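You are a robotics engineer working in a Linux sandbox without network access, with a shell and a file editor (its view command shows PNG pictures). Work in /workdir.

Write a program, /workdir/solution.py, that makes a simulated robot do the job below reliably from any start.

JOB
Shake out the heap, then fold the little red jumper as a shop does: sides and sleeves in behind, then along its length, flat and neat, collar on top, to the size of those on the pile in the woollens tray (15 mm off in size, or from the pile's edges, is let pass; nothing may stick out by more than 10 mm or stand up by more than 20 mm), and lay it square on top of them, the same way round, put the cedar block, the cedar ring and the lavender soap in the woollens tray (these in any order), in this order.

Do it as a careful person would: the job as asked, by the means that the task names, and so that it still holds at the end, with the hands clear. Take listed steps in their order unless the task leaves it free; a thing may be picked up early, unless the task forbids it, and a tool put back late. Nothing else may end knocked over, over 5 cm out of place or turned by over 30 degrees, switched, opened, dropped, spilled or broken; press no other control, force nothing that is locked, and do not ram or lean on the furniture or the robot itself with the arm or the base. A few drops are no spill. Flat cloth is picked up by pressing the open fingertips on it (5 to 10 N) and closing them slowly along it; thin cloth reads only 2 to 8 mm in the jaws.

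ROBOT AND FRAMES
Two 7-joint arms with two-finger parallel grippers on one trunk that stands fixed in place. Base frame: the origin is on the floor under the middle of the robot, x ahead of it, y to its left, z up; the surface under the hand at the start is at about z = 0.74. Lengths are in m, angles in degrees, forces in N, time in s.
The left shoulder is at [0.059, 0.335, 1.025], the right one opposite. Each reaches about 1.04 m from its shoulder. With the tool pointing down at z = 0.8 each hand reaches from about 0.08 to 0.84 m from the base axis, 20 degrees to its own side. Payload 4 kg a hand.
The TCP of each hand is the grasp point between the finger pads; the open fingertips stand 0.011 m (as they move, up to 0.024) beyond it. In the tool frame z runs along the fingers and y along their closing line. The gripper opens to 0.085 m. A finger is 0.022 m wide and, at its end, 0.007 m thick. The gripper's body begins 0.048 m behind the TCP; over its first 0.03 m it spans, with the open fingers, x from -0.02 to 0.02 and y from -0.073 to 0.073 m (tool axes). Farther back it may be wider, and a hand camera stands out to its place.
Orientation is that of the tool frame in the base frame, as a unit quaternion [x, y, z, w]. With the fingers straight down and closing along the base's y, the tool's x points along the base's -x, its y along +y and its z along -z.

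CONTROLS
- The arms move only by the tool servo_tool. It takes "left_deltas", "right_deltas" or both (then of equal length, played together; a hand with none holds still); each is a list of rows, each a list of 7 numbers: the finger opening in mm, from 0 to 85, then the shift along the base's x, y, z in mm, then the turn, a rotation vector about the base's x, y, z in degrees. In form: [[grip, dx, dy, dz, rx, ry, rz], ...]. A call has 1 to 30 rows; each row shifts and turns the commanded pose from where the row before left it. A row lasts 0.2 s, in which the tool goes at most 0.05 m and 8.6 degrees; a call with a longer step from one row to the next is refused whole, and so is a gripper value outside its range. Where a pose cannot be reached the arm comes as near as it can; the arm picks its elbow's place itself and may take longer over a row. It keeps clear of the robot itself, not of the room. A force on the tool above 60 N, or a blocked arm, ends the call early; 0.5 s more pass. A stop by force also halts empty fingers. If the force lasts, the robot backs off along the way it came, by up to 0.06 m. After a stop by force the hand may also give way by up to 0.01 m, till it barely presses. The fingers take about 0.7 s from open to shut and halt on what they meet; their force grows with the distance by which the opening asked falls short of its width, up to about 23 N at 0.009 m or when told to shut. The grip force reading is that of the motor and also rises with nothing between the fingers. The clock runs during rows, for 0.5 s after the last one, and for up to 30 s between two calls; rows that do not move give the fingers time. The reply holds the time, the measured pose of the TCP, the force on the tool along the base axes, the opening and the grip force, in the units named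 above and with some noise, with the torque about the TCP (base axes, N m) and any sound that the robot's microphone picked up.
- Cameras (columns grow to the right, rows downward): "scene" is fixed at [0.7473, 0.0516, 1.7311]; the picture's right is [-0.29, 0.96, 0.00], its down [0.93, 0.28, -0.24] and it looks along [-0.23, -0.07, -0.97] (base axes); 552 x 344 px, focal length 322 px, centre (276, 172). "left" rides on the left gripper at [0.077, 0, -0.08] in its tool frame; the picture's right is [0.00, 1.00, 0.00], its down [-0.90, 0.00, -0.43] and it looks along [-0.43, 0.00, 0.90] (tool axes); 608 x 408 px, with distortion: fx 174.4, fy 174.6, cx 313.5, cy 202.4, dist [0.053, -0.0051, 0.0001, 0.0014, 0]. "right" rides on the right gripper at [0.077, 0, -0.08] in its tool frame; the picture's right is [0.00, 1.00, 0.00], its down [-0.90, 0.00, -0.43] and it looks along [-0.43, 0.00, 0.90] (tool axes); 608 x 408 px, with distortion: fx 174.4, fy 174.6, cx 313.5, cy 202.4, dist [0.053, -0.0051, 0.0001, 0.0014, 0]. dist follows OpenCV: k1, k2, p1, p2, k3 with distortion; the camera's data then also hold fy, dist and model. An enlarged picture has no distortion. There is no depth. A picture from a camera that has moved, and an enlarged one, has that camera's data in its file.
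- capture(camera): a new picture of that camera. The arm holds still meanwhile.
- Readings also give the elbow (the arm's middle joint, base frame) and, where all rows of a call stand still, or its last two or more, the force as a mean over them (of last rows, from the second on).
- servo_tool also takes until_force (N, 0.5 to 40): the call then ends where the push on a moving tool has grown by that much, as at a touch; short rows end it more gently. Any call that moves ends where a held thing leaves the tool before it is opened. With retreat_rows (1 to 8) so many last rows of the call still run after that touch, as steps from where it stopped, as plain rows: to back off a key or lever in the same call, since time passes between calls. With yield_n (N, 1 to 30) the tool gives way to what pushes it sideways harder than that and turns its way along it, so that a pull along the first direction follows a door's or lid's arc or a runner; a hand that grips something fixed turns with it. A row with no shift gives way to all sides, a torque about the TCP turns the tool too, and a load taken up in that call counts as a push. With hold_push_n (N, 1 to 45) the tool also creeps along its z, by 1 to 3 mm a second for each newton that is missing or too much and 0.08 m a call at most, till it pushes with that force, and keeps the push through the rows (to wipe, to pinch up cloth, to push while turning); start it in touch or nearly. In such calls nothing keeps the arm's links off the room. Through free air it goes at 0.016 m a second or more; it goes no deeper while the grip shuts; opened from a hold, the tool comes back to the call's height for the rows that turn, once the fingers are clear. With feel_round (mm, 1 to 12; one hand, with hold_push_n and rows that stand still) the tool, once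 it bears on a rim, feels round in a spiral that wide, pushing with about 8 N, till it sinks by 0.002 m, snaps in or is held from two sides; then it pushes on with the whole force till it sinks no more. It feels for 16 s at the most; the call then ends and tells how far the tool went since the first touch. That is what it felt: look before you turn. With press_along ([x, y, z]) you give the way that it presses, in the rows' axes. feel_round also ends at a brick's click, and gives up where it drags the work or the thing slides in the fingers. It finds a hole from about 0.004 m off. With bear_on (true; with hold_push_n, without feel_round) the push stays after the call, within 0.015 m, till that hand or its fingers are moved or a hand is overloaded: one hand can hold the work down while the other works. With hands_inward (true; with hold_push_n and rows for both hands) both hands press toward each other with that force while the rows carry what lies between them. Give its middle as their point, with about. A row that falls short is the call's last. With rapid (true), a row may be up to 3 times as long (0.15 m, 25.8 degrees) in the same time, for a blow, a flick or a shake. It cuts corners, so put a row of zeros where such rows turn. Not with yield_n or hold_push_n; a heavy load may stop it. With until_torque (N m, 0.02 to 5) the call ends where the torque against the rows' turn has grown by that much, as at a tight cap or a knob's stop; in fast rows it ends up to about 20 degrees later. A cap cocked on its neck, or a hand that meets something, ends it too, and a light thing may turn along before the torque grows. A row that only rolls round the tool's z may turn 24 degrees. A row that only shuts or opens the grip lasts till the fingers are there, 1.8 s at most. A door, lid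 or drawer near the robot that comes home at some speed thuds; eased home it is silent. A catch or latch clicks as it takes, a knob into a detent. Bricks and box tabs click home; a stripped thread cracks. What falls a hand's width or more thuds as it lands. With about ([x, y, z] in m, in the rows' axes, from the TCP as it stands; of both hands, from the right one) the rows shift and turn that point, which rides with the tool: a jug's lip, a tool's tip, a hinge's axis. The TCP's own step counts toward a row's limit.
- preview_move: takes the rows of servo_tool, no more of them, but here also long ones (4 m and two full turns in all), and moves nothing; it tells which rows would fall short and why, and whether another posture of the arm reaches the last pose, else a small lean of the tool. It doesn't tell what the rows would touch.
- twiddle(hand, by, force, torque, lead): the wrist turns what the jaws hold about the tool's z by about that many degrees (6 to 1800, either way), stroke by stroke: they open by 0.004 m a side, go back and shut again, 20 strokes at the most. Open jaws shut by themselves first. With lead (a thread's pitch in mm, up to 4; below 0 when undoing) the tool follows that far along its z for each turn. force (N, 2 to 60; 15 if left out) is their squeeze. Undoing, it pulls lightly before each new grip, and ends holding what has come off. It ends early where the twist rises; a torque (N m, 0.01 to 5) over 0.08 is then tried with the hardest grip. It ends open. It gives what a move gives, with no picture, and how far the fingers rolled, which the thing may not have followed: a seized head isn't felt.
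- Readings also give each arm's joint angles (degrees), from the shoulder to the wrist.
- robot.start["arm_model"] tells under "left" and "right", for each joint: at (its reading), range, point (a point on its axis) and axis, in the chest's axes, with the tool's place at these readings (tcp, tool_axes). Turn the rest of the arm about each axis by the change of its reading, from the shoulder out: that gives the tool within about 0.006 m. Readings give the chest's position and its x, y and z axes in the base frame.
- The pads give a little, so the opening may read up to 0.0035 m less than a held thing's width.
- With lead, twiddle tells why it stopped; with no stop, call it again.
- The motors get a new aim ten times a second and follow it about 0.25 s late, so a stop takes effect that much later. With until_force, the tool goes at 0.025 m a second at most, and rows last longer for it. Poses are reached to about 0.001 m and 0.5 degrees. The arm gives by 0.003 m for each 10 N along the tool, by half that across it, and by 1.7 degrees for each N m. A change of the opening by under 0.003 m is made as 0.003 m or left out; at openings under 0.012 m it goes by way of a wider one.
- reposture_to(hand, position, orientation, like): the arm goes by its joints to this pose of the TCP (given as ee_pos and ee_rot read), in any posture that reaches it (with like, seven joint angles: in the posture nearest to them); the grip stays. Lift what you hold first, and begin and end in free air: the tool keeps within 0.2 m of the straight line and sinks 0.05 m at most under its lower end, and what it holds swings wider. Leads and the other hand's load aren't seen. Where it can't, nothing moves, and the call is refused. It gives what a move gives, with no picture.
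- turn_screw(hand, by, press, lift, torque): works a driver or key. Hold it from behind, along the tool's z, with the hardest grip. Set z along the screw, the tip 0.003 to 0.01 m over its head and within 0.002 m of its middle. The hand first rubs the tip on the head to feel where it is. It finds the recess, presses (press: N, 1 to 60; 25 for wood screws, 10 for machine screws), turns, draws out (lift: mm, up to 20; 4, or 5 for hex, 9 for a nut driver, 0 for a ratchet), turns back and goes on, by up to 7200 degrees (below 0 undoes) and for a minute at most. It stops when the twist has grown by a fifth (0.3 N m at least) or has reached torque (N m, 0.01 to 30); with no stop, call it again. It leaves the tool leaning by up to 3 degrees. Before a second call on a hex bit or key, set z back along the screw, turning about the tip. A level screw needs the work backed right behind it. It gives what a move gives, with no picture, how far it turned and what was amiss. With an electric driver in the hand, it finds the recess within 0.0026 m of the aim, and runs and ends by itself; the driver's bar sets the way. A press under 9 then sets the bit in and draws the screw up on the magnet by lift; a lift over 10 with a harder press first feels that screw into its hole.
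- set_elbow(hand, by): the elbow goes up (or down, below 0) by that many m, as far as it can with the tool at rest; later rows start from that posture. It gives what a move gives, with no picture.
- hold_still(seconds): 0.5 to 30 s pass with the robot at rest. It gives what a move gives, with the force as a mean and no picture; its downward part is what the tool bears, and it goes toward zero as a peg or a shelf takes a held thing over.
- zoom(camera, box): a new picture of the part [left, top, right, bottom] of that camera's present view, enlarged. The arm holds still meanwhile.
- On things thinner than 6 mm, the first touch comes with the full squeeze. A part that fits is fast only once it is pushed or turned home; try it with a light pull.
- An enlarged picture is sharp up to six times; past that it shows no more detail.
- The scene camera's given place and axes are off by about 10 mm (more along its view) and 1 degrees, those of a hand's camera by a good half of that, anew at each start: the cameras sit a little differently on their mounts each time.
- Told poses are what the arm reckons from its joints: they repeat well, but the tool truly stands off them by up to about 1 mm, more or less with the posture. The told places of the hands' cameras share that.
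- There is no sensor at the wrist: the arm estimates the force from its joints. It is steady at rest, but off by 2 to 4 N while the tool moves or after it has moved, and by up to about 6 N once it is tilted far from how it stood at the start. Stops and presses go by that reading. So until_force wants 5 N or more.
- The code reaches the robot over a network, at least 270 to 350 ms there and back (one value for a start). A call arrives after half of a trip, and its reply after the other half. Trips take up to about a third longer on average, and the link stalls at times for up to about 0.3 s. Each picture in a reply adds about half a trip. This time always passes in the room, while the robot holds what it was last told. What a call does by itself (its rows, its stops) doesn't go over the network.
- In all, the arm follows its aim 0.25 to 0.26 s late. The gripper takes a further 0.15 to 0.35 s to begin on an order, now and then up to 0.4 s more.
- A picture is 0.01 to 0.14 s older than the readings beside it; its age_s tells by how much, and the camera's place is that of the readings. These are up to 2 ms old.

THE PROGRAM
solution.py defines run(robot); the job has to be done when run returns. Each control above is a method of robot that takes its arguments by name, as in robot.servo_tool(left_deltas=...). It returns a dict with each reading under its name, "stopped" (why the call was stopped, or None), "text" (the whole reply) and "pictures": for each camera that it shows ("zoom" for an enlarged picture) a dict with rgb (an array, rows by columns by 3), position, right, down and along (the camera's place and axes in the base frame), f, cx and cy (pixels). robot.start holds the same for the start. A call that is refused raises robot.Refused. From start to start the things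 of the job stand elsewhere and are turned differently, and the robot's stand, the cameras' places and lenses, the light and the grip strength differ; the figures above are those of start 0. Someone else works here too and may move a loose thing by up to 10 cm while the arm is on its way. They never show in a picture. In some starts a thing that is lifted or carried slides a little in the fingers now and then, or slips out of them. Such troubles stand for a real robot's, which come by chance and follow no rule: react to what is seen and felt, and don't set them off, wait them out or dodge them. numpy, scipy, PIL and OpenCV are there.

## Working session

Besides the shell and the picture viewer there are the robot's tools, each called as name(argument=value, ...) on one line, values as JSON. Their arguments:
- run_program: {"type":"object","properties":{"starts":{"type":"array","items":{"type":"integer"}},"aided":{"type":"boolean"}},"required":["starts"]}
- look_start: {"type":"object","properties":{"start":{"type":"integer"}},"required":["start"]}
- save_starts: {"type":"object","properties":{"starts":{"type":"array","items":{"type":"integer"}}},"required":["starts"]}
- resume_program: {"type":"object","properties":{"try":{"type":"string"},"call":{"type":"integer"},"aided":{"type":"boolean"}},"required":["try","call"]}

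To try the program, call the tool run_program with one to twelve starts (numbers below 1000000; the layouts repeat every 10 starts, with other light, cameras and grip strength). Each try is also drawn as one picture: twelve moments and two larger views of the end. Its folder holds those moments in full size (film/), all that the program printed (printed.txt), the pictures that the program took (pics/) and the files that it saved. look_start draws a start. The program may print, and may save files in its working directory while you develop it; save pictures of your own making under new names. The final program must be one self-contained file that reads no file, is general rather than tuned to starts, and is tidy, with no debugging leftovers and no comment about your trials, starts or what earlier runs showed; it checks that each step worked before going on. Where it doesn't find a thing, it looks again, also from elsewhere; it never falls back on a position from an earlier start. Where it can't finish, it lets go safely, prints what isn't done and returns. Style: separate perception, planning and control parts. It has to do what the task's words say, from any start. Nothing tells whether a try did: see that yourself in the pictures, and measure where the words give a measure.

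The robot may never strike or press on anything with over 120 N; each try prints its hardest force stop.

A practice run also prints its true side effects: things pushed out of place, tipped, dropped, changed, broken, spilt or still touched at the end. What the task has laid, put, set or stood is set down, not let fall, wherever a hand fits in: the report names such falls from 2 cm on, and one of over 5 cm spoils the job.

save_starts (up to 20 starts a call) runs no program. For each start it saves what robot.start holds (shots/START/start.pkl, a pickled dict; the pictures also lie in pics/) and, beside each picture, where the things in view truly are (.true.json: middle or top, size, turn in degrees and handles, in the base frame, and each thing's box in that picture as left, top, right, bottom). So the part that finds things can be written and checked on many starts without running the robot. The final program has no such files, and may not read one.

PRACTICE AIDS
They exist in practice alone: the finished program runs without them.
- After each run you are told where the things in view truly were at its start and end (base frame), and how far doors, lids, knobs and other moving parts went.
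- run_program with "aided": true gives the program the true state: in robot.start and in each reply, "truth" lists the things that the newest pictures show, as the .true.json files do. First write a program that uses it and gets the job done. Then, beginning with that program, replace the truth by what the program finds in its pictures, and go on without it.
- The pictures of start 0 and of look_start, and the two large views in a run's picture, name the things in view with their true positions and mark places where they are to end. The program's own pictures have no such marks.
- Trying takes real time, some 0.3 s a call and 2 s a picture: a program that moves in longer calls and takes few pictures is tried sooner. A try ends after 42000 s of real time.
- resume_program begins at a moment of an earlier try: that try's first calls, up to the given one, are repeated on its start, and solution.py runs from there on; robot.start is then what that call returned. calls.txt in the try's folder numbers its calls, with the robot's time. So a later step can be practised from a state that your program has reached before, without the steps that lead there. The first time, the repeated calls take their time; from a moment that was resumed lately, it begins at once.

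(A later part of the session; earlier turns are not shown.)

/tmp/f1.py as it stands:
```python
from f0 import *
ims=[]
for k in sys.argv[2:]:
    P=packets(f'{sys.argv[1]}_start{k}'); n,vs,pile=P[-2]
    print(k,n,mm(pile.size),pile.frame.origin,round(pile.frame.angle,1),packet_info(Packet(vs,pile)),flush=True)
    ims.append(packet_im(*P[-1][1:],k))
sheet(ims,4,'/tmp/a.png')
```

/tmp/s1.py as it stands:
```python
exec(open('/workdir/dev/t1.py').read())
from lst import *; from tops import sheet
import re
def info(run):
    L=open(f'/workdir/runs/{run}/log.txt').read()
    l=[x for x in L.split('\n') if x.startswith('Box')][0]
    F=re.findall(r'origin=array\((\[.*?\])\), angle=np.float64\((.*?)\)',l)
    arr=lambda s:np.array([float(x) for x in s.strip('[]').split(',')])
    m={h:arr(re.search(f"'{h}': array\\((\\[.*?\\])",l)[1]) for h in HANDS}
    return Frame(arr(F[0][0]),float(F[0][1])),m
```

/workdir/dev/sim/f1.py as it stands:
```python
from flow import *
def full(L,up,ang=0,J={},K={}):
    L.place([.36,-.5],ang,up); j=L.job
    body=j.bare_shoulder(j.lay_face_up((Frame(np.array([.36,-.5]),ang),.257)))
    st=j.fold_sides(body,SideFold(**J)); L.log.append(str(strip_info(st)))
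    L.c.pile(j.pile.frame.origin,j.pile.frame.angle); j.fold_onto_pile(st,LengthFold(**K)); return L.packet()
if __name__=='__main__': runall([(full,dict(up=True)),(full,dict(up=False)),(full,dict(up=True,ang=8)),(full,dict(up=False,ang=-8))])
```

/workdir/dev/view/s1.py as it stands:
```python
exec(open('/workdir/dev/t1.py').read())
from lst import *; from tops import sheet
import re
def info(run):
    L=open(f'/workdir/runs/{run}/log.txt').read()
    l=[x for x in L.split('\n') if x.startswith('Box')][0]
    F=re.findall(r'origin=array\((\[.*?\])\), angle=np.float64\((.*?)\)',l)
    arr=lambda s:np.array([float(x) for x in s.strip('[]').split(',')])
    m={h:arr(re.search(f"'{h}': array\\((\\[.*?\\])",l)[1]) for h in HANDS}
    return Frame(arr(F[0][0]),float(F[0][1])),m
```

run_program(starts=[224,225,226,227,228,229,230,231,232,233])

```text
start 224: the program ran to its end; ended at 526 s after 271 calls; force stops 0; side effects: none; picture: runs/025_start224/film.png
truly, at the start (base frame, m): little red jumper middle [0.464, -0.33, 0.763], its own corners (two of the hem, then the upper outer ends) [[0.377, -0.369, 0.742], [0.375, -0.301, 0.743], [0.463, -0.256, 0.753], [0.527, -0.364, 0.745]], the middle of its top edge [0.486, -0.276, 0.742], 20% lying open; cedar block middle [0.733, 0.167, 0.75], turned -85.0 degrees; woollens tray top [0.412, 0.092, 0.745], turned -91.0 degrees; cedar ring middle [0.624, 0.024, 0.748], turned 102.0 degrees; lavender soap middle [0.7, -0.191, 0.75], turned -79.0 degrees; folded jumper middle [0.43, 0.061, 0.783], turned -89.0 degrees; folded jumper middle [0.437, 0.069, 0.758], turned -92.0 degrees; woollens tray middle [0.412, 0.092, 0.751], turned -91.0 degrees
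truly, at the end (base frame, m): little red jumper middle [0.409, 0.064, 0.81], its own corners (two of the hem, then the upper outer ends) [[0.364, 0.089, 0.802], [0.388, 0.04, 0.804], [0.482, 0.023, 0.804], [0.479, 0.101, 0.814]], the middle of its top edge [0.516, 0.071, 0.804], 23% lying open; cedar block middle [0.424, 0.187, 0.755], turned 179.0 degrees; cedar ring middle [0.499, 0.186, 0.753], turned 43.0 degrees; lavender soap middle [0.354, 0.188, 0.755], turned 179.0 degrees; folded jumper middle [0.431, 0.061, 0.783], turned -89.0 degrees; woollens tray middle [0.412, 0.092, 0.751], turned -91.0 degrees; folded jumper middle [0.437, 0.069, 0.758], turned -92.0 degrees
The job is done.

start 225: the program ran to its end; ended at 654 s after 332 calls; force stops 0; side effects: none; picture: runs/025_start225/film.png
truly, at the start (base frame, m): little red jumper middle [0.459, -0.318, 0.764], its own corners (two of the hem, then the upper outer ends) [[0.446, -0.414, 0.745], [0.371, -0.232, 0.743], [0.435, -0.275, 0.748], [0.514, -0.312, 0.743]], the middle of its top edge [0.393, -0.342, 0.741], 20% lying open; cedar block middle [0.636, 0.142, 0.75], turned -99.0 degrees; woollens tray top [0.413, 0.005, 0.745], turned -93.0 degrees; cedar ring middle [0.697, 0.074, 0.748], turned 53.0 degrees; lavender soap middle [0.679, -0.115, 0.75], turned -91.0 degrees; folded jumper middle [0.431, -0.026, 0.783], turned -91.0 degrees; woollens tray middle [0.413, 0.005, 0.751], turned -93.0 degrees; folded jumper middle [0.438, -0.018, 0.758], turned -94.0 degrees
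truly, at the end (base frame, m): little red jumper middle [0.409, -0.025, 0.811], its own corners (two of the hem, then the upper outer ends) [[0.383, -0.027, 0.802], [0.351, -0.059, 0.808], [0.468, -0.067, 0.819], [0.491, 0.002, 0.804]], the middle of its top edge [0.509, -0.029, 0.801], 22% lying open; cedar block middle [0.502, 0.097, 0.755], turned 178.0 degrees; cedar ring middle [0.43, 0.101, 0.753], turned -19.0 degrees; lavender soap middle [0.357, 0.103, 0.755], turned 179.0 degrees; folded jumper middle [0.431, -0.026, 0.783], turned -91.0 degrees; woollens tray middle [0.413, 0.005, 0.751], turned -93.0 degrees; folded jumper middle [0.439, -0.018, 0.758], turned -94.0 degrees
The job is done.

start 226: the program ran to its end; ended at 480 s after 247 calls; force stops 0; side effects: none; picture: runs/025_start226/film.png
truly, at the start (base frame, m): little red jumper middle [0.459, -0.318, 0.764], its own corners (two of the hem, then the upper outer ends) [[0.446, -0.414, 0.745], [0.371, -0.232, 0.743], [0.435, -0.275, 0.748], [0.514, -0.312, 0.743]], the middle of its top edge [0.393, -0.342, 0.741], 20% lying open; cedar block middle [0.639, 0.173, 0.75], turned -99.0 degrees; woollens tray top [0.429, 0.065, 0.745], turned -85.0 degrees; cedar ring middle [0.694, 0.071, 0.748], turned 86.0 degrees; lavender soap middle [0.692, -0.176, 0.75], turned -76.0 degrees; folded jumper middle [0.451, 0.037, 0.783], turned -84.0 degrees; folded jumper middle [0.453, 0.049, 0.758], turned -86.0 degrees; woollens tray middle [0.429, 0.065, 0.751], turned -85.0 degrees
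truly, at the end (base frame, m): little red jumper middle [0.434, 0.037, 0.809], its own corners (two of the hem, then the upper outer ends) [[0.376, 0.072, 0.809], [0.49, 0.069, 0.806], [0.49, -0.001, 0.801], [0.498, 0.081, 0.806]], the middle of its top edge [0.531, 0.051, 0.803], 23% lying open; cedar block middle [0.508, 0.169, 0.755], turned -175.0 degrees; cedar ring middle [0.436, 0.162, 0.753], turned 23.0 degrees; lavender soap middle [0.365, 0.156, 0.755], turned -175.0 degrees; folded jumper middle [0.451, 0.037, 0.783], turned -84.0 degrees; woollens tray middle [0.429, 0.065, 0.751], turned -85.0 degrees; folded jumper middle [0.453, 0.049, 0.758], turned -86.0 degrees
The job is done.

start 227: the program ran to its end; ended at 528 s after 271 calls; force stops 0; side effects: none; picture: runs/025_start227/film.png
truly, at the start (base frame, m): little red jumper middle [0.464, -0.33, 0.763], its own corners (two of the hem, then the upper outer ends) [[0.377, -0.369, 0.742], [0.375, -0.301, 0.743], [0.463, -0.256, 0.753], [0.527, -0.364, 0.745]], the middle of its top edge [0.486, -0.276, 0.742], 20% lying open; cedar block middle [0.706, -0.055, 0.75], turned -114.0 degrees; woollens tray top [0.442, 0.087, 0.745], turned -93.0 degrees; cedar ring middle [0.68, 0.065, 0.748], turned 74.0 degrees; lavender soap middle [0.741, -0.14, 0.75], turned -107.0 degrees; folded jumper middle [0.459, 0.056, 0.783], turned -92.0 degrees; folded jumper middle [0.468, 0.063, 0.758], turned -95.0 degrees; woollens tray middle [0.442, 0.087, 0.751], turned -93.0 degrees
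truly, at the end (base frame, m): little red jumper middle [0.435, 0.055, 0.812], its own corners (two of the hem, then the upper outer ends) [[0.381, 0.092, 0.806], [0.405, 0.061, 0.8], [0.496, 0.02, 0.814], [0.508, 0.086, 0.808]], the middle of its top edge [0.542, 0.049, 0.804], 22% lying open; cedar block middle [0.461, 0.184, 0.755], turned 177.0 degrees; cedar ring middle [0.532, 0.181, 0.753], turned 15.0 degrees; lavender soap middle [0.389, 0.186, 0.755], turned -93.0 degrees; folded jumper middle [0.459, 0.055, 0.783], turned -92.0 degrees; woollens tray middle [0.442, 0.087, 0.751], turned -93.0 degrees; folded jumper middle [0.468, 0.063, 0.758], turned -95.0 degrees
The job is done.

start 228: the program ran to its end; ended at 498 s after 263 calls; force stops 0; side effects: none; picture: runs/025_start228/film.png
truly, at the start (base frame, m): little red jumper middle [0.459, -0.318, 0.764], its own corners (two of the hem, then the upper outer ends) [[0.446, -0.414, 0.745], [0.371, -0.232, 0.743], [0.435, -0.275, 0.748], [0.514, -0.312, 0.743]], the middle of its top edge [0.393, -0.342, 0.741], 20% lying open; cedar block middle [0.69, 0.035, 0.75], turned -121.0 degrees; woollens tray top [0.418, 0.036, 0.745], turned -89.0 degrees; cedar ring middle [0.648, -0.093, 0.748], turned 117.0 degrees; lavender soap middle [0.737, -0.232, 0.75], turned -110.0 degrees; folded jumper middle [0.438, 0.006, 0.783], turned -87.0 degrees; folded jumper middle [0.443, 0.014, 0.758], turned -90.0 degrees; woollens tray middle [0.418, 0.036, 0.751], turned -89.0 degrees
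truly, at the end (base frame, m): little red jumper middle [0.42, 0.01, 0.809], its own corners (two of the hem, then the upper outer ends) [[0.365, 0.06, 0.808], [0.489, 0.035, 0.802], [0.481, -0.042, 0.806], [0.48, 0.055, 0.81]], the middle of its top edge [0.516, 0.013, 0.808], 23% lying open; cedar block middle [0.43, 0.133, 0.755], turned -179.0 degrees; cedar ring middle [0.501, 0.133, 0.753], turned 76.0 degrees; lavender soap middle [0.356, 0.129, 0.755], turned -179.0 degrees; folded jumper middle [0.438, 0.006, 0.783], turned -87.0 degrees; woollens tray middle [0.418, 0.036, 0.751], turned -89.0 degrees; folded jumper middle [0.443, 0.014, 0.758], turned -90.0 degrees
The job is done.

start 229: the program ran to its end; ended at 1261 s after 602 calls; force stops 0; side effects: none; picture: runs/025_start229/film.png
truly, at the start (base frame, m): little red jumper middle [0.471, -0.312, 0.764], its own corners (two of the hem, then the upper outer ends) [[0.484, -0.216, 0.745], [0.559, -0.398, 0.743], [0.495, -0.355, 0.748], [0.416, -0.318, 0.743]], the middle of its top edge [0.537, -0.288, 0.741], 20% lying open; cedar block middle [0.661, 0.156, 0.75], turned -53.0 degrees; woollens tray top [0.422, 0.082, 0.745], turned -83.0 degrees; cedar ring middle [0.654, -0.016, 0.748], turned 75.0 degrees; lavender soap middle [0.697, -0.087, 0.75], turned -78.0 degrees; folded jumper middle [0.445, 0.054, 0.783], turned -82.0 degrees; folded jumper middle [0.447, 0.069, 0.758], turned -85.0 degrees; woollens tray middle [0.422, 0.082, 0.751], turned -83.0 degrees
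truly, at the end (base frame, m): little red jumper middle [0.425, 0.049, 0.809], its own corners (two of the hem, then the upper outer ends) [[0.414, 0.06, 0.802], [0.371, 0.013, 0.804], [0.499, 0.012, 0.803], [0.497, 0.088, 0.803]], the middle of its top edge [0.526, 0.059, 0.801], 24% lying open; cedar block middle [0.425, 0.181, 0.755], turned -173.0 degrees; cedar ring middle [0.497, 0.186, 0.753], turned 23.0 degrees; lavender soap middle [0.354, 0.17, 0.755], turned -175.0 degrees; folded jumper middle [0.445, 0.054, 0.783], turned -82.0 degrees; woollens tray middle [0.422, 0.082, 0.751], turned -83.0 degrees; folded jumper middle [0.447, 0.069, 0.758], turned -85.0 degrees
The fold didn't come out well: the strip is rucked up.
The fold didn't come out well: the strip's width is off.
The job is done.

start 230: the program ran to its end; ended at 525 s after 271 calls; force stops 0; side effects: none; picture: runs/025_start230/film.png
truly, at the start (base frame, m): little red jumper middle [0.471, -0.312, 0.764], its own corners (two of the hem, then the upper outer ends) [[0.484, -0.216, 0.745], [0.559, -0.398, 0.743], [0.496, -0.355, 0.748], [0.416, -0.318, 0.743]], the middle of its top edge [0.537, -0.288, 0.741], 20% lying open; cedar block middle [0.666, 0.179, 0.75], turned -82.0 degrees; woollens tray top [0.415, 0.075, 0.745], turned -88.0 degrees; cedar ring middle [0.631, -0.098, 0.748], turned 74.0 degrees; lavender soap middle [0.717, -0.227, 0.75], turned -65.0 degrees; folded jumper middle [0.435, 0.045, 0.783], turned -87.0 degrees; folded jumper middle [0.439, 0.053, 0.758], turned -90.0 degrees; woollens tray middle [0.415, 0.075, 0.751], turned -88.0 degrees
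truly, at the end (base frame, m): little red jumper middle [0.409, 0.044, 0.811], its own corners (two of the hem, then the upper outer ends) [[0.362, 0.089, 0.804], [0.363, -0.001, 0.809], [0.474, 0.03, 0.813], [0.474, 0.077, 0.809]], the middle of its top edge [0.513, 0.039, 0.8], 22% lying open; cedar block middle [0.426, 0.173, 0.755], turned -178.0 degrees; cedar ring middle [0.498, 0.173, 0.753], turned 21.0 degrees; lavender soap middle [0.353, 0.167, 0.755], turned -179.0 degrees; folded jumper middle [0.435, 0.045, 0.783], turned -87.0 degrees; woollens tray middle [0.415, 0.075, 0.751], turned -88.0 degrees; folded jumper middle [0.44, 0.053, 0.758], turned -90.0 degrees
truly, parts that move: light switch rocker turns from -7 (shut) to 7 (open) degrees: 7 at the start, 7 to 7 on the way, 7 at the end
The job is done.

start 231: the program ran to its end; ended at 521 s after 271 calls; force stops 0; side effects: none; picture: runs/025_start231/film.png
truly, at the start (base frame, m): little red jumper middle [0.471, -0.312, 0.764], its own corners (two of the hem, then the upper outer ends) [[0.484, -0.216, 0.745], [0.559, -0.398, 0.743], [0.496, -0.355, 0.748], [0.416, -0.318, 0.743]], the middle of its top edge [0.537, -0.288, 0.741], 20% lying open; cedar block middle [0.66, 0.085, 0.75], turned -47.0 degrees; woollens tray top [0.418, 0.028, 0.745], turned -93.0 degrees; cedar ring middle [0.698, -0.065, 0.748], turned 66.0 degrees; lavender soap middle [0.693, 0.004, 0.75], turned -81.0 degrees; folded jumper middle [0.435, -0.004, 0.783], turned -92.0 degrees; folded jumper middle [0.444, 0.004, 0.758], turned -95.0 degrees; woollens tray middle [0.418, 0.028, 0.751], turned -93.0 degrees
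truly, at the end (base frame, m): little red jumper middle [0.417, 0.0, 0.81], its own corners (two of the hem, then the upper outer ends) [[0.427, -0.011, 0.805], [0.36, -0.035, 0.809], [0.489, -0.046, 0.809], [0.489, 0.045, 0.805]], the middle of its top edge [0.516, -0.01, 0.8], 23% lying open; cedar block middle [0.507, 0.118, 0.755], turned 177.0 degrees; cedar ring middle [0.436, 0.121, 0.753], turned 5.0 degrees; lavender soap middle [0.366, 0.126, 0.755], turned -93.0 degrees; folded jumper middle [0.436, -0.004, 0.783], turned -92.0 degrees; woollens tray middle [0.418, 0.028, 0.751], turned -93.0 degrees; folded jumper middle [0.444, 0.004, 0.758], turned -95.0 degrees
truly, parts that move: light switch rocker turns from -7 (shut) to 7 (open) degrees: 7 at the start, 7 to 7 on the way, 7 at the end
The job is done.

start 232: the program ran to its end; ended at 507 s after 261 calls; force stops 0; side effects: none; picture: runs/025_start232/film.png
truly, at the start (base frame, m): little red jumper middle [0.464, -0.33, 0.763], its own corners (two of the hem, then the upper outer ends) [[0.377, -0.369, 0.742], [0.375, -0.301, 0.743], [0.463, -0.256, 0.753], [0.527, -0.364, 0.745]], the middle of its top edge [0.486, -0.276, 0.742], 20% lying open; cedar block middle [0.716, 0.087, 0.75], turned -68.0 degrees; woollens tray top [0.417, 0.051, 0.745], turned -93.0 degrees; cedar ring middle [0.626, -0.067, 0.748], turned 59.0 degrees; lavender soap middle [0.699, -0.081, 0.75], turned -91.0 degrees; folded jumper middle [0.434, 0.019, 0.783], turned -92.0 degrees; folded jumper middle [0.443, 0.027, 0.758], turned -95.0 degrees; woollens tray middle [0.417, 0.051, 0.751], turned -93.0 degrees
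truly, at the end (base frame, m): little red jumper middle [0.413, 0.023, 0.81], its own corners (two of the hem, then the upper outer ends) [[0.375, 0.066, 0.825], [0.38, 0.021, 0.812], [0.479, -0.007, 0.801], [0.482, 0.05, 0.808]], the middle of its top edge [0.518, 0.021, 0.803], 22% lying open; cedar block middle [0.438, 0.149, 0.755], turned 176.0 degrees; cedar ring middle [0.508, 0.141, 0.753], turned 1.0 degrees; lavender soap middle [0.363, 0.149, 0.755], turned 176.0 degrees; folded jumper middle [0.434, 0.019, 0.783], turned -92.0 degrees; woollens tray middle [0.417, 0.051, 0.751], turned -93.0 degrees; folded jumper middle [0.443, 0.027, 0.758], turned -95.0 degrees
The job is done.

start 233: the program ran to its end; ended at 525 s after 274 calls; force stops 0; side effects: none; picture: runs/025_start233/film.png
truly, at the start (base frame, m): little red jumper middle [0.464, -0.33, 0.763], its own corners (two of the hem, then the upper outer ends) [[0.377, -0.369, 0.742], [0.375, -0.301, 0.743], [0.463, -0.256, 0.753], [0.527, -0.364, 0.745]], the middle of its top edge [0.486, -0.276, 0.742], 20% lying open; cedar block middle [0.713, 0.145, 0.75], turned -75.0 degrees; woollens tray top [0.429, 0.034, 0.745], turned -88.0 degrees; cedar ring middle [0.747, -0.148, 0.748], turned 127.0 degrees; lavender soap middle [0.632, -0.105, 0.75], turned -85.0 degrees; folded jumper middle [0.449, 0.005, 0.783], turned -87.0 degrees; folded jumper middle [0.453, 0.013, 0.758], turned -90.0 degrees; woollens tray middle [0.429, 0.034, 0.751], turned -88.0 degrees
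truly, at the end (base frame, m): little red jumper middle [0.432, 0.002, 0.811], its own corners (two of the hem, then the upper outer ends) [[0.373, 0.014, 0.807], [0.442, -0.018, 0.801], [0.495, -0.051, 0.815], [0.498, 0.042, 0.811]], the middle of its top edge [0.534, 0.012, 0.804], 24% lying open; cedar block middle [0.44, 0.131, 0.755], turned -178.0 degrees; cedar ring middle [0.511, 0.13, 0.753], turned 20.0 degrees; lavender soap middle [0.367, 0.127, 0.755], turned -178.0 degrees; folded jumper middle [0.449, 0.005, 0.783], turned -87.0 degrees; woollens tray middle [0.429, 0.034, 0.751], turned -88.0 degrees; folded jumper middle [0.453, 0.013, 0.758], turned -90.0 degrees
The job is done.
```

```bash
cd /workdir; for s in $(seq 224 233); do cmp solution.py runs/025_start$s/solution.py; done; ls /tmp/f0.py /tmp/f1.py; ls runs/025_start224/pics | wc -l; cd /tmp; OMP_NUM_THREADS=1 python3 f1.py 025 $(seq 224 233)
```

```text
/tmp/f0.py
/tmp/f1.py
176
224 238_zoom [178, 184] [0.43  0.062] -0.7 {'edges': [-90, 92, -92, 95], 'ext': [-91, 95, -92, 94], 'size': [182, 187], 'skew': -1.5, 'h': [24, 37], 'seam': 0.0366, 'faults': []}
225 306_zoom [179, 184] [ 0.429 -0.024] -2.6 {'edges': [-88, 88, -92, 94], 'ext': [-90, 88, -93, 92], 'size': [176, 186], 'skew': 2.8, 'h': [28, 38], 'seam': 0.0341, 'faults': []}
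226 212_zoom [178, 184] [0.45  0.037] 4.6 {'edges': [-92, 92, -89, 96], 'ext': [-93, 96, -89, 92], 'size': [185, 185], 'skew': -0.7, 'h': [25, 41], 'seam': 0.0375, 'faults': []}
227 238_zoom [179, 184] [0.459 0.056] -3.2 {'edges': [-89, 88, -90, 95], 'ext': [-89, 90, -91, 94], 'size': [176, 185], 'skew': -1.2, 'h': [28, 40], 'seam': 0.0392, 'faults': []}
228 217_zoom [178, 182] [0.437 0.006] 1.1 {'edges': [-93, 94, -91, 94], 'ext': [-95, 96, -92, 91], 'size': [186, 185], 'skew': 0.6, 'h': [23, 35], 'seam': 0.0427, 'faults': []}
229 589_zoom [178, 183] [0.444 0.055] 6.2 {'edges': [-93, 89, -89, 96], 'ext': [-101, 90, -90, 92], 'size': [182, 185], 'skew': 0.4, 'h': [22, 33], 'seam': 0.04, 'faults': []}
230 239_zoom [178, 183] [0.434 0.046] 1.8 {'edges': [-87, 86, -92, 91], 'ext': [-88, 90, -92, 90], 'size': [173, 183], 'skew': -0.1, 'h': [25, 37], 'seam': 0.0294, 'faults': []}
231 238_zoom [179, 183] [ 0.434 -0.003] -3.4 {'edges': [-92, 92, -89, 93], 'ext': [-94, 98, -89, 90], 'size': [184, 182], 'skew': 0.1, 'h': [23, 35], 'seam': 0.0326, 'faults': []}
232 225_zoom [178, 184] [0.434 0.02 ] -3.5 {'edges': [-88, 91, -89, 95], 'ext': [-88, 95, -89, 93], 'size': [179, 184], 'skew': -2.8, 'h': [23, 39], 'seam': 0.0377, 'faults': []}
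233 241_zoom [179, 183] [0.448 0.005] 1.4 {'edges': [-96, 92, -85, 97], 'ext': [-97, 95, -84, 95], 'size': [188, 182], 'skew': -0.3, 'h': [25, 41], 'seam': 0.0366, 'faults': []}
```

View /tmp/a.png

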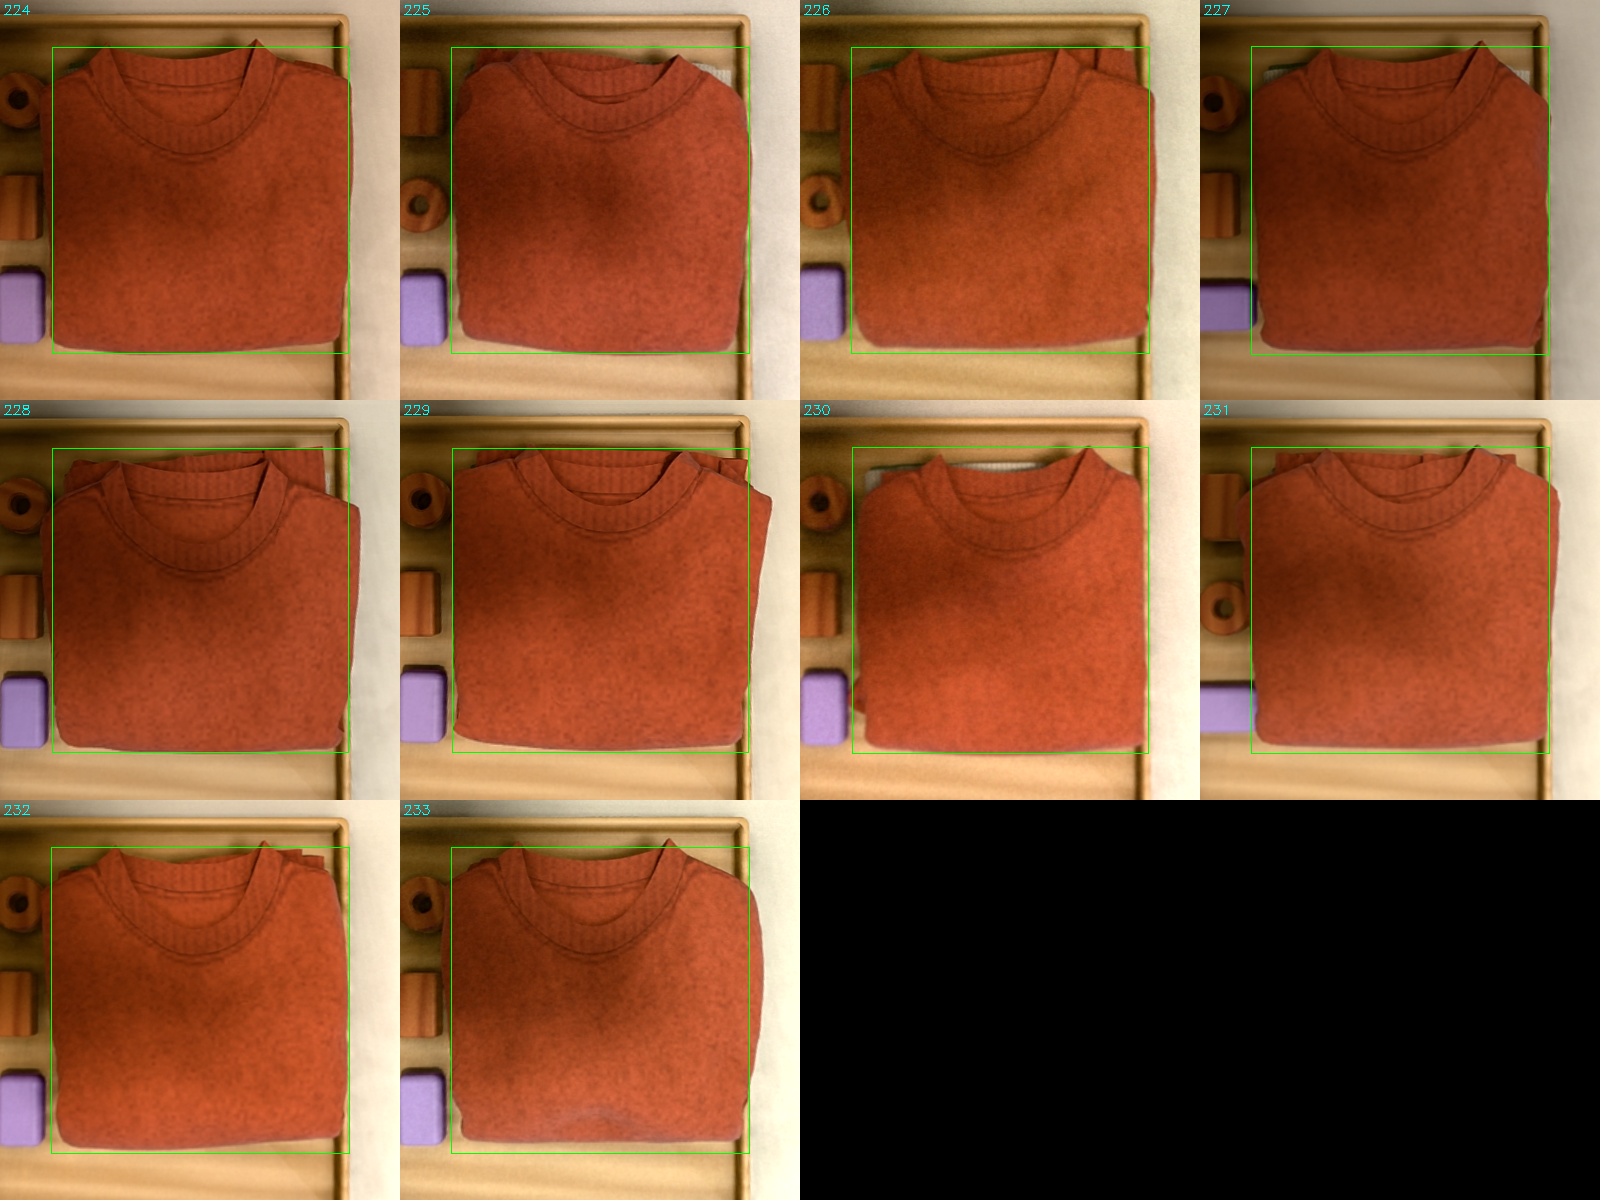

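```bash
cd /workdir; ls -la; wc solution.py; md5sum solution.py; python3 -m py_compile solution.py && echo compiled; grep -nE "open\(|pickle|imwrite|imread|np\.load|np\.save|truth|import " solution.py | head -40
```

```text
total 108
drwxr-xr-x   8 agent agent  4096 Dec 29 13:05 .
drwxr-xr-x  22 root  root   4096 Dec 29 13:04 ..
drwxr-xr-x   2 agent agent  4096 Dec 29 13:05 __pycache__
drwxr-xr-x  13 agent agent  4096 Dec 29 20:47 dev
drwxr-xr-x   2 agent agent  4096 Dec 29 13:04 pics
drwxr-xr-x 198 agent agent  4096 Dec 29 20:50 runs
drwxr-xr-x  22 agent agent  4096 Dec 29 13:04 shots
-rw-r--r--   1 agent agent 77730 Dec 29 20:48 solution.py
drwxr-xr-x   3 agent agent  4096 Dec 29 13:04 start0
 1687  9149 77730 solution.py
fc3feba8d5b5eef2b50d12777f4d62df  solution.py
compiled
7:import time
8:from contextlib import contextmanager
9:from dataclasses import dataclass, replace
10:from functools import partial
12:import cv2
13:import numpy as np
14:from scipy import ndimage
15:from scipy.optimize import least_squares
16:from scipy.spatial.transform import Rotation
```

```bash
cd /workdir; ls; ls -d */ ; ls tries 2>/dev/null | tail -30; grep -nE "time\.|24000|ALLOW" solution.py | head -30
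```

```text
__pycache__
dev
pics
runs
shots
solution.py
start0
__pycache__/
dev/
pics/
runs/
shots/
start0/
1293:    ATTEMPTS, PATIENCE = 5, 24000       # how often, and for how many seconds of real time, the fold may be begun
1297:        self.attempts, self.last_start = 0, time.monotonic() + self.PATIENCE
1548:        return self.attempts < self.ATTEMPTS and time.monotonic() < self.last_start
```

```bash
cd /workdir; ls -dt runs/* | head -14; for d in $(ls -dt runs/* | head -12); do echo "== $d"; ls $d | tr '\n' ' '; echo; [ -f $d/printed.txt ] && cat $d/printed.txt | tail -15; done
```

```text
runs/025_start229
runs/025_start225
runs/025_start231
runs/025_start227
runs/025_start230
runs/025_start233
runs/025_start232
runs/025_start224
runs/025_start228
runs/025_start226
runs/024_start222
runs/024_start214
runs/024_start212
runs/024_start221
== runs/025_start229
calls.txt film film.png pics printed.txt solution.py 
The fold didn't come out well: the strip is rucked up.
The fold didn't come out well: the strip's width is off.
The job is done.
== runs/025_start225
calls.txt film film.png pics printed.txt solution.py 
The job is done.
== runs/025_start231
calls.txt film film.png pics printed.txt solution.py 
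The job is done.
== runs/025_start227
calls.txt film film.png pics printed.txt solution.py 
The job is done.
== runs/025_start230
calls.txt film film.png pics printed.txt solution.py 
The job is done.
== runs/025_start233
calls.txt film film.png pics printed.txt solution.py 
The job is done.
== runs/025_start232
calls.txt film film.png pics printed.txt solution.py 
The job is done.
== runs/025_start224
calls.txt film film.png pics printed.txt solution.py 
The job is done.
== runs/025_start228
calls.txt film film.png pics printed.txt solution.py 
The job is done.
== runs/025_start226
calls.txt film film.png pics printed.txt solution.py 
The job is done.
== runs/024_start222
calls.txt film film.png pics printed.txt solution.py 
The fold didn't come out well: the jumper doesn't come to lie flat.
The fold didn't come out well: something sticks out of the packet.
The fold didn't come out well: the packet is rucked up.
The fold didn't come out well: the collar isn't on top.
Not done: the collar isn't on top.
== runs/024_start214
calls.txt film film.png pics printed.txt solution.py 
The fold didn't come out well: something sticks out of the strip.
The fold didn't come out well: the hem doesn't show.
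The fold didn't come out well: the jumper doesn't come to lie flat.
The job is done.
```

```bash
cd /workdir; sed -n 1285,1687p solution.py
```

```text
# --------------------------------------------------------------------- job

class Job:
    """The steps of the job, each checked by a look or by the fingers."""

    WORK = np.array([0.48, -0.40])      # the middle of the free side of the table
    ATTEMPTS, PATIENCE = 5, 24000       # how often, and for how many seconds of real time, the fold may be begun

    def __init__(self, robot):
        self.arms = Arms(robot)
        self.attempts, self.last_start = 0, time.monotonic() + self.PATIENCE
        self.tray = self.pile = None
        self.side_fold, self.length_fold = SideFold(), LengthFold()

    # --- looking

    def calibrate_cameras(self):
        """Brings the arms into their working posture and finds how their cameras sit."""
        arms = self.arms
        views = [(hand, View(arms.reply["pictures"][hand])) for hand in HANDS]
        for hand in ("right", "left"):
            arms.reposture(hand, Aim(np.array([0.44, 0.33 * SIDE[hand], 1.08]), tool(0)))
        for hand, side in SIDE.items():
            for pos, rot in (([0.58, 0.08 * side, 1.12], tool(0, 10)), ([0.62, 0.10 * side, 1.0], tool(-90 * side, 15)),
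                             ([0.62, 0.05 * side, 0.93], tool(0, 15)), ([0.60, 0.0, 0.98], tool(90 * side, 15, 0))):
                arms.move(Step({hand: Aim(np.array(pos), rot)}, BRISK))
                views.append((hand, arms.look(hand)))
            arms.travel(hand, Aim(np.array([0.42, 0.38 * side, 1.1]), tool(0)))
        arms.mount.update(calibrate([(hand, thing) for hand, view in views for thing in find_things(view)]))

    def clear(self, hand):
        """Takes a hand out of the other one's way."""
        if hand == "left" and norm(self.arms.aim[hand].pos - REST.pos) > 0.01:
            self.arms.move(Step({hand: REST}, FAST))
        self.arms.reposture(hand, REST if hand == "left" else lookout(self.WORK))

    def tray_views(self):
        """Views of the tray from one place after another, for each that shows it."""
        self.clear("right")
        middle = self.tray.frame.origin if self.tray else np.array([0.43, 0.04])
        for shift in ((-0.06, -0.02), (-0.06, -0.07), (-0.03, 0.03), (-0.1, -0.04)):
            self.arms.travel("left", Aim(above(middle + shift, 0.38), tool(0), 85))
            view = self.arms.look("left")
            tray = find_tray(view)
            if tray:
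                yield view, tray

    def see_pile(self):
        for view, tray in self.tray_views():
            pile = find_pile(view, tray)
            if pile:
                self.tray, self.pile = tray, pile
                return
        raise Setback("the pile in the tray isn't to be seen")

    def see_tray(self):
        """Finds the tray anew, and with it the pile, which may be covered."""
        for _, tray in self.tray_views():
            self.tray, self.pile = tray, self.pile.carried(self.tray.frame, tray.frame)
            return
        raise Setback("the tray isn't to be seen")

    def see_cloth(self, around=WORK, height=0.004, closer=True):
        """The jumper from above."""
        arms = self.arms
        self.clear("left")
        for xy in (around, self.WORK - [0, 0.3], self.WORK + [0, 0.3]):
            arms.reposture("right", lookout(xy))
            cloth = Cloth(arms.look("right"), height)
            if cloth.area > 0.008:
                margin = [above(xy + shift, 0) for xy in cloth.outline()[::5] for shift in (-0.025, 0.025)]
                return Cloth(arms.look_closer("right", cloth.view, margin), height) if closer else cloth
        raise Setback("the jumper isn't to be seen")

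    def see_strand(self):
        return Strand(self.see_cloth([LANE, -0.5]))

    def see_hem(self, laid):
        """The hem of the jumper, which was laid in that frame."""
        ends = laid.world([[0, 0], COLLAR_TOP])
        cloth = self.see_cloth([ends[:, 0].min() + 0.15, ends[:, 1].mean()])
        hem = find_hem(cloth, laid.angle) or hem_by_sides(cloth, laid)
        if not hem:
            raise Setback("the hem doesn't show")
        return hem

    def see_body(self, laid):
        return Body(self.see_hem(laid))

    def see_strip(self, laid):
        return Strip(self.see_cloth(laid.world([0, 0.18]), 0.01), laid.angle)

    def see_packet(self):
        arms, views = self.arms, []
        self.see_tray()
        for u in (0.0, 0.09):
            arms.travel("left", Aim(above(self.pile.frame.world([u, -0.07]), 0.34), tool(self.pile.frame.angle), 85))
            corners = [above(xy, Packet.HEIGHT) for xy in self.pile.corners(0.045)]
            views.append(arms.look_closer("left", arms.look("left"), corners))
        packet = Cloth(views[0], Packet.HEIGHT)
        if packet.area < 0.01 or not packet.covers(self.pile.frame.origin[None])[0]:
            raise Setback("the jumper isn't on the pile")
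        return Packet(views, self.pile)

    def see_things(self, hand, around, height=0.34):
        self.clear(OTHER[hand])
        out = outward(hand, around)
        self.arms.travel(hand, single(hand, around - 0.04 * heading(out), height, tool(out, 15), 85)[hand])
        return [thing for thing in find_things(self.arms.look(hand)) if not self.tray.contains(thing.xy)]

    def see_stowed(self):
        """The small things that lie in the tray."""
        self.see_tray()
        frame = self.tray.frame
        self.arms.travel("left", Aim(above(frame.world([0.11, -0.07]), 0.25), tool(frame.angle), 85))
        return things_in_tray(self.arms.look("left"), self.tray)

    # --- taking hold of cloth and letting go

    def take(self, look, plan):
        """Looks at the jumper and pinches it as planned from that look, which it returns.
        It looks again if the jumper lies otherwise by the time the hands are over it."""
        arms = self.arms
        for _ in range(3):
            seen = look()
            pinches = plan(seen)
            if any(self.tray.contains(pinch.xy, 0.015) for pinch in pinches.values()):
                raise Setback("the jumper lies on the tray")
            arms.go(pinch_steps(pinches)[0])
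            if not any(seen.cloth.differs(Cloth(arms.look(hand), seen.cloth.plan.height), pinch.xy)
                       for hand, pinch in pinches.items()):
                break
        for _ in range(3):
            empty = arms.pinch(pinches)
            if not empty:
                return seen
            pinches = {hand: pinches[hand].bolder() for hand in empty}
            arms.go(*let_go({hand: arms.aim[hand] for hand in empty}, 40), pinch_steps(pinches)[0])
        raise Setback("the fingers don't get hold of the cloth")

    def release(self):
        """Lays down whatever cloth the hands still hold, opens them and lifts them off."""
        arms = self.arms
        busy = [hand for hand in HANDS if arms.aim[hand].grip < 85 or arms.tips(hand)[2] < TABLE + 0.12]
        holding = [hand for hand in busy if arms.holds(hand)]
        if holding:
            arms.move(*retreat_path({hand: arms.aim[hand] for hand in busy}, holding))
        if busy:
            arms.move(*let_go({hand: arms.aim[hand] for hand in busy}, 65))

    # --- shaking out

    def grab_heap(self):
        """The right hand takes a handful of the jumper, however it lies."""
        arms = self.arms
        for height in (0.022, 0.008, -0.002):
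            xy, floor = self.see_cloth(closer=False).thickest(), 0.0
            if self.tray.contains(xy, 0.03):
                floor = PILE_TOP
                height = max(height, 0.006)
                xy = self.see_cloth(xy, Packet.HEIGHT, closer=False).thickest()
            rot = pinch_tool("right", xy, -60)
            arms.go(Step(single("right", xy, floor + 0.16, rot, 85), FAST),
                    Step(single("right", xy, floor + 0.085, rot)))
            arms.move(Step(single("right", xy, floor + height, rot), 0.03))
            arms.move(*shut({"right": arms.aim["right"]}))
            if arms.holds("right"):
                if floor:
                    arms.go(Step(single("right", xy, 0.45, rot), 0.05))
                return
            arms.go(*let_go({"right": arms.aim["right"]}, 85))
        raise Setback("the fingers don't get hold of the heap")

    def grab_body(self):
        """The right hand takes the part of the body that sticks out, so that what is wound round the sleeves drops."""
        self.take(self.see_strand, lambda strand: {"right": end_pinch("right", strand.near, 0)})

    def draw_out(self):
        """Hangs the jumper from where it is held, and then from its far end, till it lies from cuff to cuff."""
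        height, shakes, rows = 0.55, 2, 6
        for turn in range(7):
            if turn:
                self.take(self.see_strand, lambda strand: {"right": end_pinch("right", strand.right, -90)})
                height, shakes, rows = 0.76, 1, 9
            with self.arms.calls_of(rows):
                ended = self.arms.move(*draw_path(self.arms.aim["right"], height, shakes, self.tray))
            if ended:
                self.release()
            if self.see_strand().cuff_to_cuff:
                return
        raise Setback("the cuffs weren't found")

    def shake_out(self):
        """Shakes the jumper out and spreads it by its cuffs till its hem shows; returns the hem's frame."""
        arms = self.arms
        for grab in (self.grab_heap, self.grab_body, self.grab_body):
            grab()
            self.draw_out()
            self.take(self.see_strand, partial(cuff_pinches, tray=self.tray))
            arms.go(*cuff_path(arms.hold(), dict(arms.aim)))
            hem = find_hem(self.see_strand().cloth, 0)
            if hem:
                return hem.frame
        raise Setback("the hem doesn't show")

    def lay_face_up(self, laid):
        """Lays the jumper on its back by its hem; returns its frame. Drawing it out the other way turns it over."""
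        goal, other = HEM_NEAR, HEM_FAR
        for turn in range(4):
            hem = self.take(partial(self.see_hem, laid), hem_pinches)
            self.arms.go(*hem_path(self.arms.hold(), hem.frame, goal))
            body, laid = self.see_body(goal), goal
            if body.front_up and body.lies_flat():
                return laid
            if not body.front_up and (body.lies_flat() or turn == 0):
                goal, other = other, goal
        raise Setback("the jumper doesn't come to lie flat")

    def bare_shoulder(self, laid):
        """Slides the left sleeve away from where the shoulder is to be pinched."""
        for _ in range(3):
            if self.see_body(laid).shoulder_bare():
                return
            body = self.take(partial(self.see_body, laid), sleeve_pinch)
            self.arms.go(*sleeve_path(body, self.tray))
        raise Setback("a sleeve stays on the shoulder")

    # --- folding

    def fold_sides(self, laid):
        """Folds the sides and sleeves in behind; returns the strip's frame."""
        body = self.take(partial(self.see_body, laid), self.side_fold.pinches)
        steps, goal = self.side_fold.path(self.arms.hold(), body)
        with self.arms.calls_of(13):
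            self.arms.go(*steps)
        return goal

    def fold_onto_pile(self, laid):
        self.see_pile()
        with self.arms.calls_of(4):
            strip = self.take(partial(self.see_strip, laid), self.length_fold.pinches)
            self.arms.go(*self.length_fold.path(self.arms.hold(), strip, self.pile.frame))

    def pat(self, places):
        self.clear("right")
        for xy in places:
            self.arms.move(*pat_path(xy, self.pile.frame))
        self.arms.move(Step(raised({"left": self.arms.aim["left"]}, 0.1, 85), BRISK))

    def flatten(self):
        """Pats the packet flat, along its fold and wherever else it stands up; returns its faults."""
        self.pat(self.pile.frame.world(PAT_PLACES))
        packet = self.see_packet()
        for limit in (0.0165, 0.0185):
            height, place = packet.bulge()
            if height > limit:
                self.pat([place + 0.02 * heading(self.pile.frame.angle), place])
                packet = self.see_packet()
        return packet.faults()

    def may_start_over(self):
        return self.attempts < self.ATTEMPTS and time.monotonic() < self.last_start

    def fold_once(self):
        """From the shaking to the packet on the pile; returns the faults of the result."""
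        self.attempts += 1
        laid = self.lay_face_up(self.shake_out())
        self.bare_shoulder(laid)
        laid = self.fold_sides(laid)
        faults = self.see_strip(laid).faults(self.pile.size[0])
        if faults and self.may_start_over():
            return faults
        self.fold_onto_pile(laid)
        return self.flatten()

    def fold_jumper(self):
        """Folds the jumper onto the pile, all over again if that comes out badly."""
        while self.may_start_over():
            try:
                faults = self.fold_once()
            except Setback as setback:
                faults = [str(setback)]
                self.release()
            if not faults:
                return
            print(f"The fold didn't come out well: {'; '.join(faults)}.")

    # --- the small things

    def pick(self, hand, thing):
        """Picks a small thing up after a close look; returns the grasp, or None if that didn't work."""
        arms = self.arms
        for _ in range(3):
            things = self.see_things(hand, thing.xy, 0.19)
            found = [t for t in things if t.name == thing.name]
            if not found:
                return None
            near, thing = norm(found[0].xy - thing.xy) < 0.04, found[0]
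            if near:
                break
        grasp = plan_grasp(hand, thing, [t for t in things if t.name != thing.name])
        if not grasp:
            return None
        arms.go(Step(grasp.at(0.08, grasp.width + 20), BRISK), Step(grasp.at(0.03)))
        if not arms.move(Step(grasp.at(0), 0.01), until_force=9):
            arms.move(pause([hand], 1, grasp.width - 12))
            if self.grips(grasp) and not arms.move(Step(grasp.at(CARRY_HEIGHT), 0.015)) and self.grips(grasp):
                return grasp
        self.set_down(grasp, 0.0)
        return None

    def grips(self, grasp):
        return self.arms.width(grasp.hand) > self.arms.aim[grasp.hand].grip + 3

    def set_down(self, place, floor):
        """Lowers the hand till what it holds stands on the floor, opens it and lifts it off."""
        arms = self.arms
        if self.grips(place):
            arms.move(Step(place.at(floor - 0.001), 0.006), until_force=6)
        back = replace(place, xy=place.xy - 0.015 * heading(place.camera))
        arms.move(pause([place.hand], 1, place.width + 14), Step(place.at(0.03), SLOW), Step(back.at(0.06), 0.03))
        arms.move(Step(raised({place.hand: arms.aim[place.hand]}, 0.1)))

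    def bring(self, place, floor, *by_way_of):
        """Carries the held thing low to its place and sets it down there, or where the move ends."""
        arms = self.arms
        way = [replace(place, xy=xy) for xy in (*by_way_of, place.xy - 0.015 * heading(place.camera))]
        if arms.move(*[Step(p.at(CARRY_HEIGHT), 0.04) for p in way], Step(place.at(0.028), SLOW)):
            here = arms.aim[place.hand]
            place = replace(place, xy=arms.tips(place.hand)[:2], camera=camera_side(here.rot))
            floor = TRAY_FLOOR if self.tray.contains(place.xy) else 0.0
        self.set_down(place, floor)

    def park(self, thing, things):
        """The right hand moves a thing to where it is out of the way and the left one can reach it."""
        grasp = self.pick("right", thing)
        if grasp:
            self.bring(plan_parking(grasp, thing, [t for t in things if t is not thing], self.tray), 0.0)

    def make_room(self):
        """Moves the small things out of the jumper's way."""
        for _ in range(5):
            things = self.see_things("right", np.array([0.66, -0.08]))
            in_the_way = [thing for thing in things if thing.xy[1] < -0.11]
            if not in_the_way:
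                return
            self.park(in_the_way[0], things)

    def stow(self, thing, things, taken):
        """Takes a thing to the tray, or within the left hand's reach; `taken` holds the places in use by name."""
        taken.pop(thing.name, None)
        if not plan_grasp("left", thing, []):
            return self.park(thing, things)
        grasp = self.pick("left", thing)
        if grasp:
            berth, entry = plan_berth(grasp, self.tray, self.pile, taken.values())
            self.bring(berth, TRAY_FLOOR, entry)
            taken[thing.name] = berth.xy

    def stow_things(self):
        """Puts the small things in the tray; returns what is still wrong."""
        places, taken = np.array([[0.66, 0.0], [0.6, -0.15], [0.68, 0.15]]), {}
        for attempt in range(13):
            stowed = {thing.name: thing.xy for thing in self.see_stowed()}
            taken.update(stowed)
            missing = set(THING_SIZE) - set(stowed)
            if not missing or attempt == 12:
                return [f"the {name} isn't seen in the tray" for name in sorted(missing)]
            try:
                things = self.see_things("left", places[attempt % len(places)])
                if things:
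                    self.stow(things[attempt % len(things)], things, taken)
            except Setback:
                self.release()

    # --- all of it

    def do(self):
        """The whole job; returns what isn't done."""
        jumper, things = ["the jumper isn't folded onto the pile"], ["the small things aren't in the tray"]
        try:
            self.calibrate_cameras()
            self.see_pile()
            self.make_room()
            self.fold_jumper()
            packet = self.see_packet()
            jumper = packet.faults()
            things = self.stow_things()
            if np.abs(self.see_packet().edges[0] - packet.edges[0]).max() > 0.008:
                jumper.append("the packet has been moved")
        except Setback as setback:
            print(f"Stopped: {setback}.")
            self.release()
        for hand in HANDS:
            self.clear(hand)
        return jumper + things


def run(robot):
    undone = Job(robot).do()
    print(f"Not done: {'; '.join(undone)}." if undone else "The job is done.")
```

```bash
cd /workdir; for d in runs/025_start*; do cmp solution.py $d/solution.py && echo "$d same"; done
```

```text
runs/025_start224 same
runs/025_start225 same
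runs/025_start226 same
runs/025_start227 same
runs/025_start228 same
runs/025_start229 same
runs/025_start230 same
runs/025_start231 same
runs/025_start232 same
runs/025_start233 same
```

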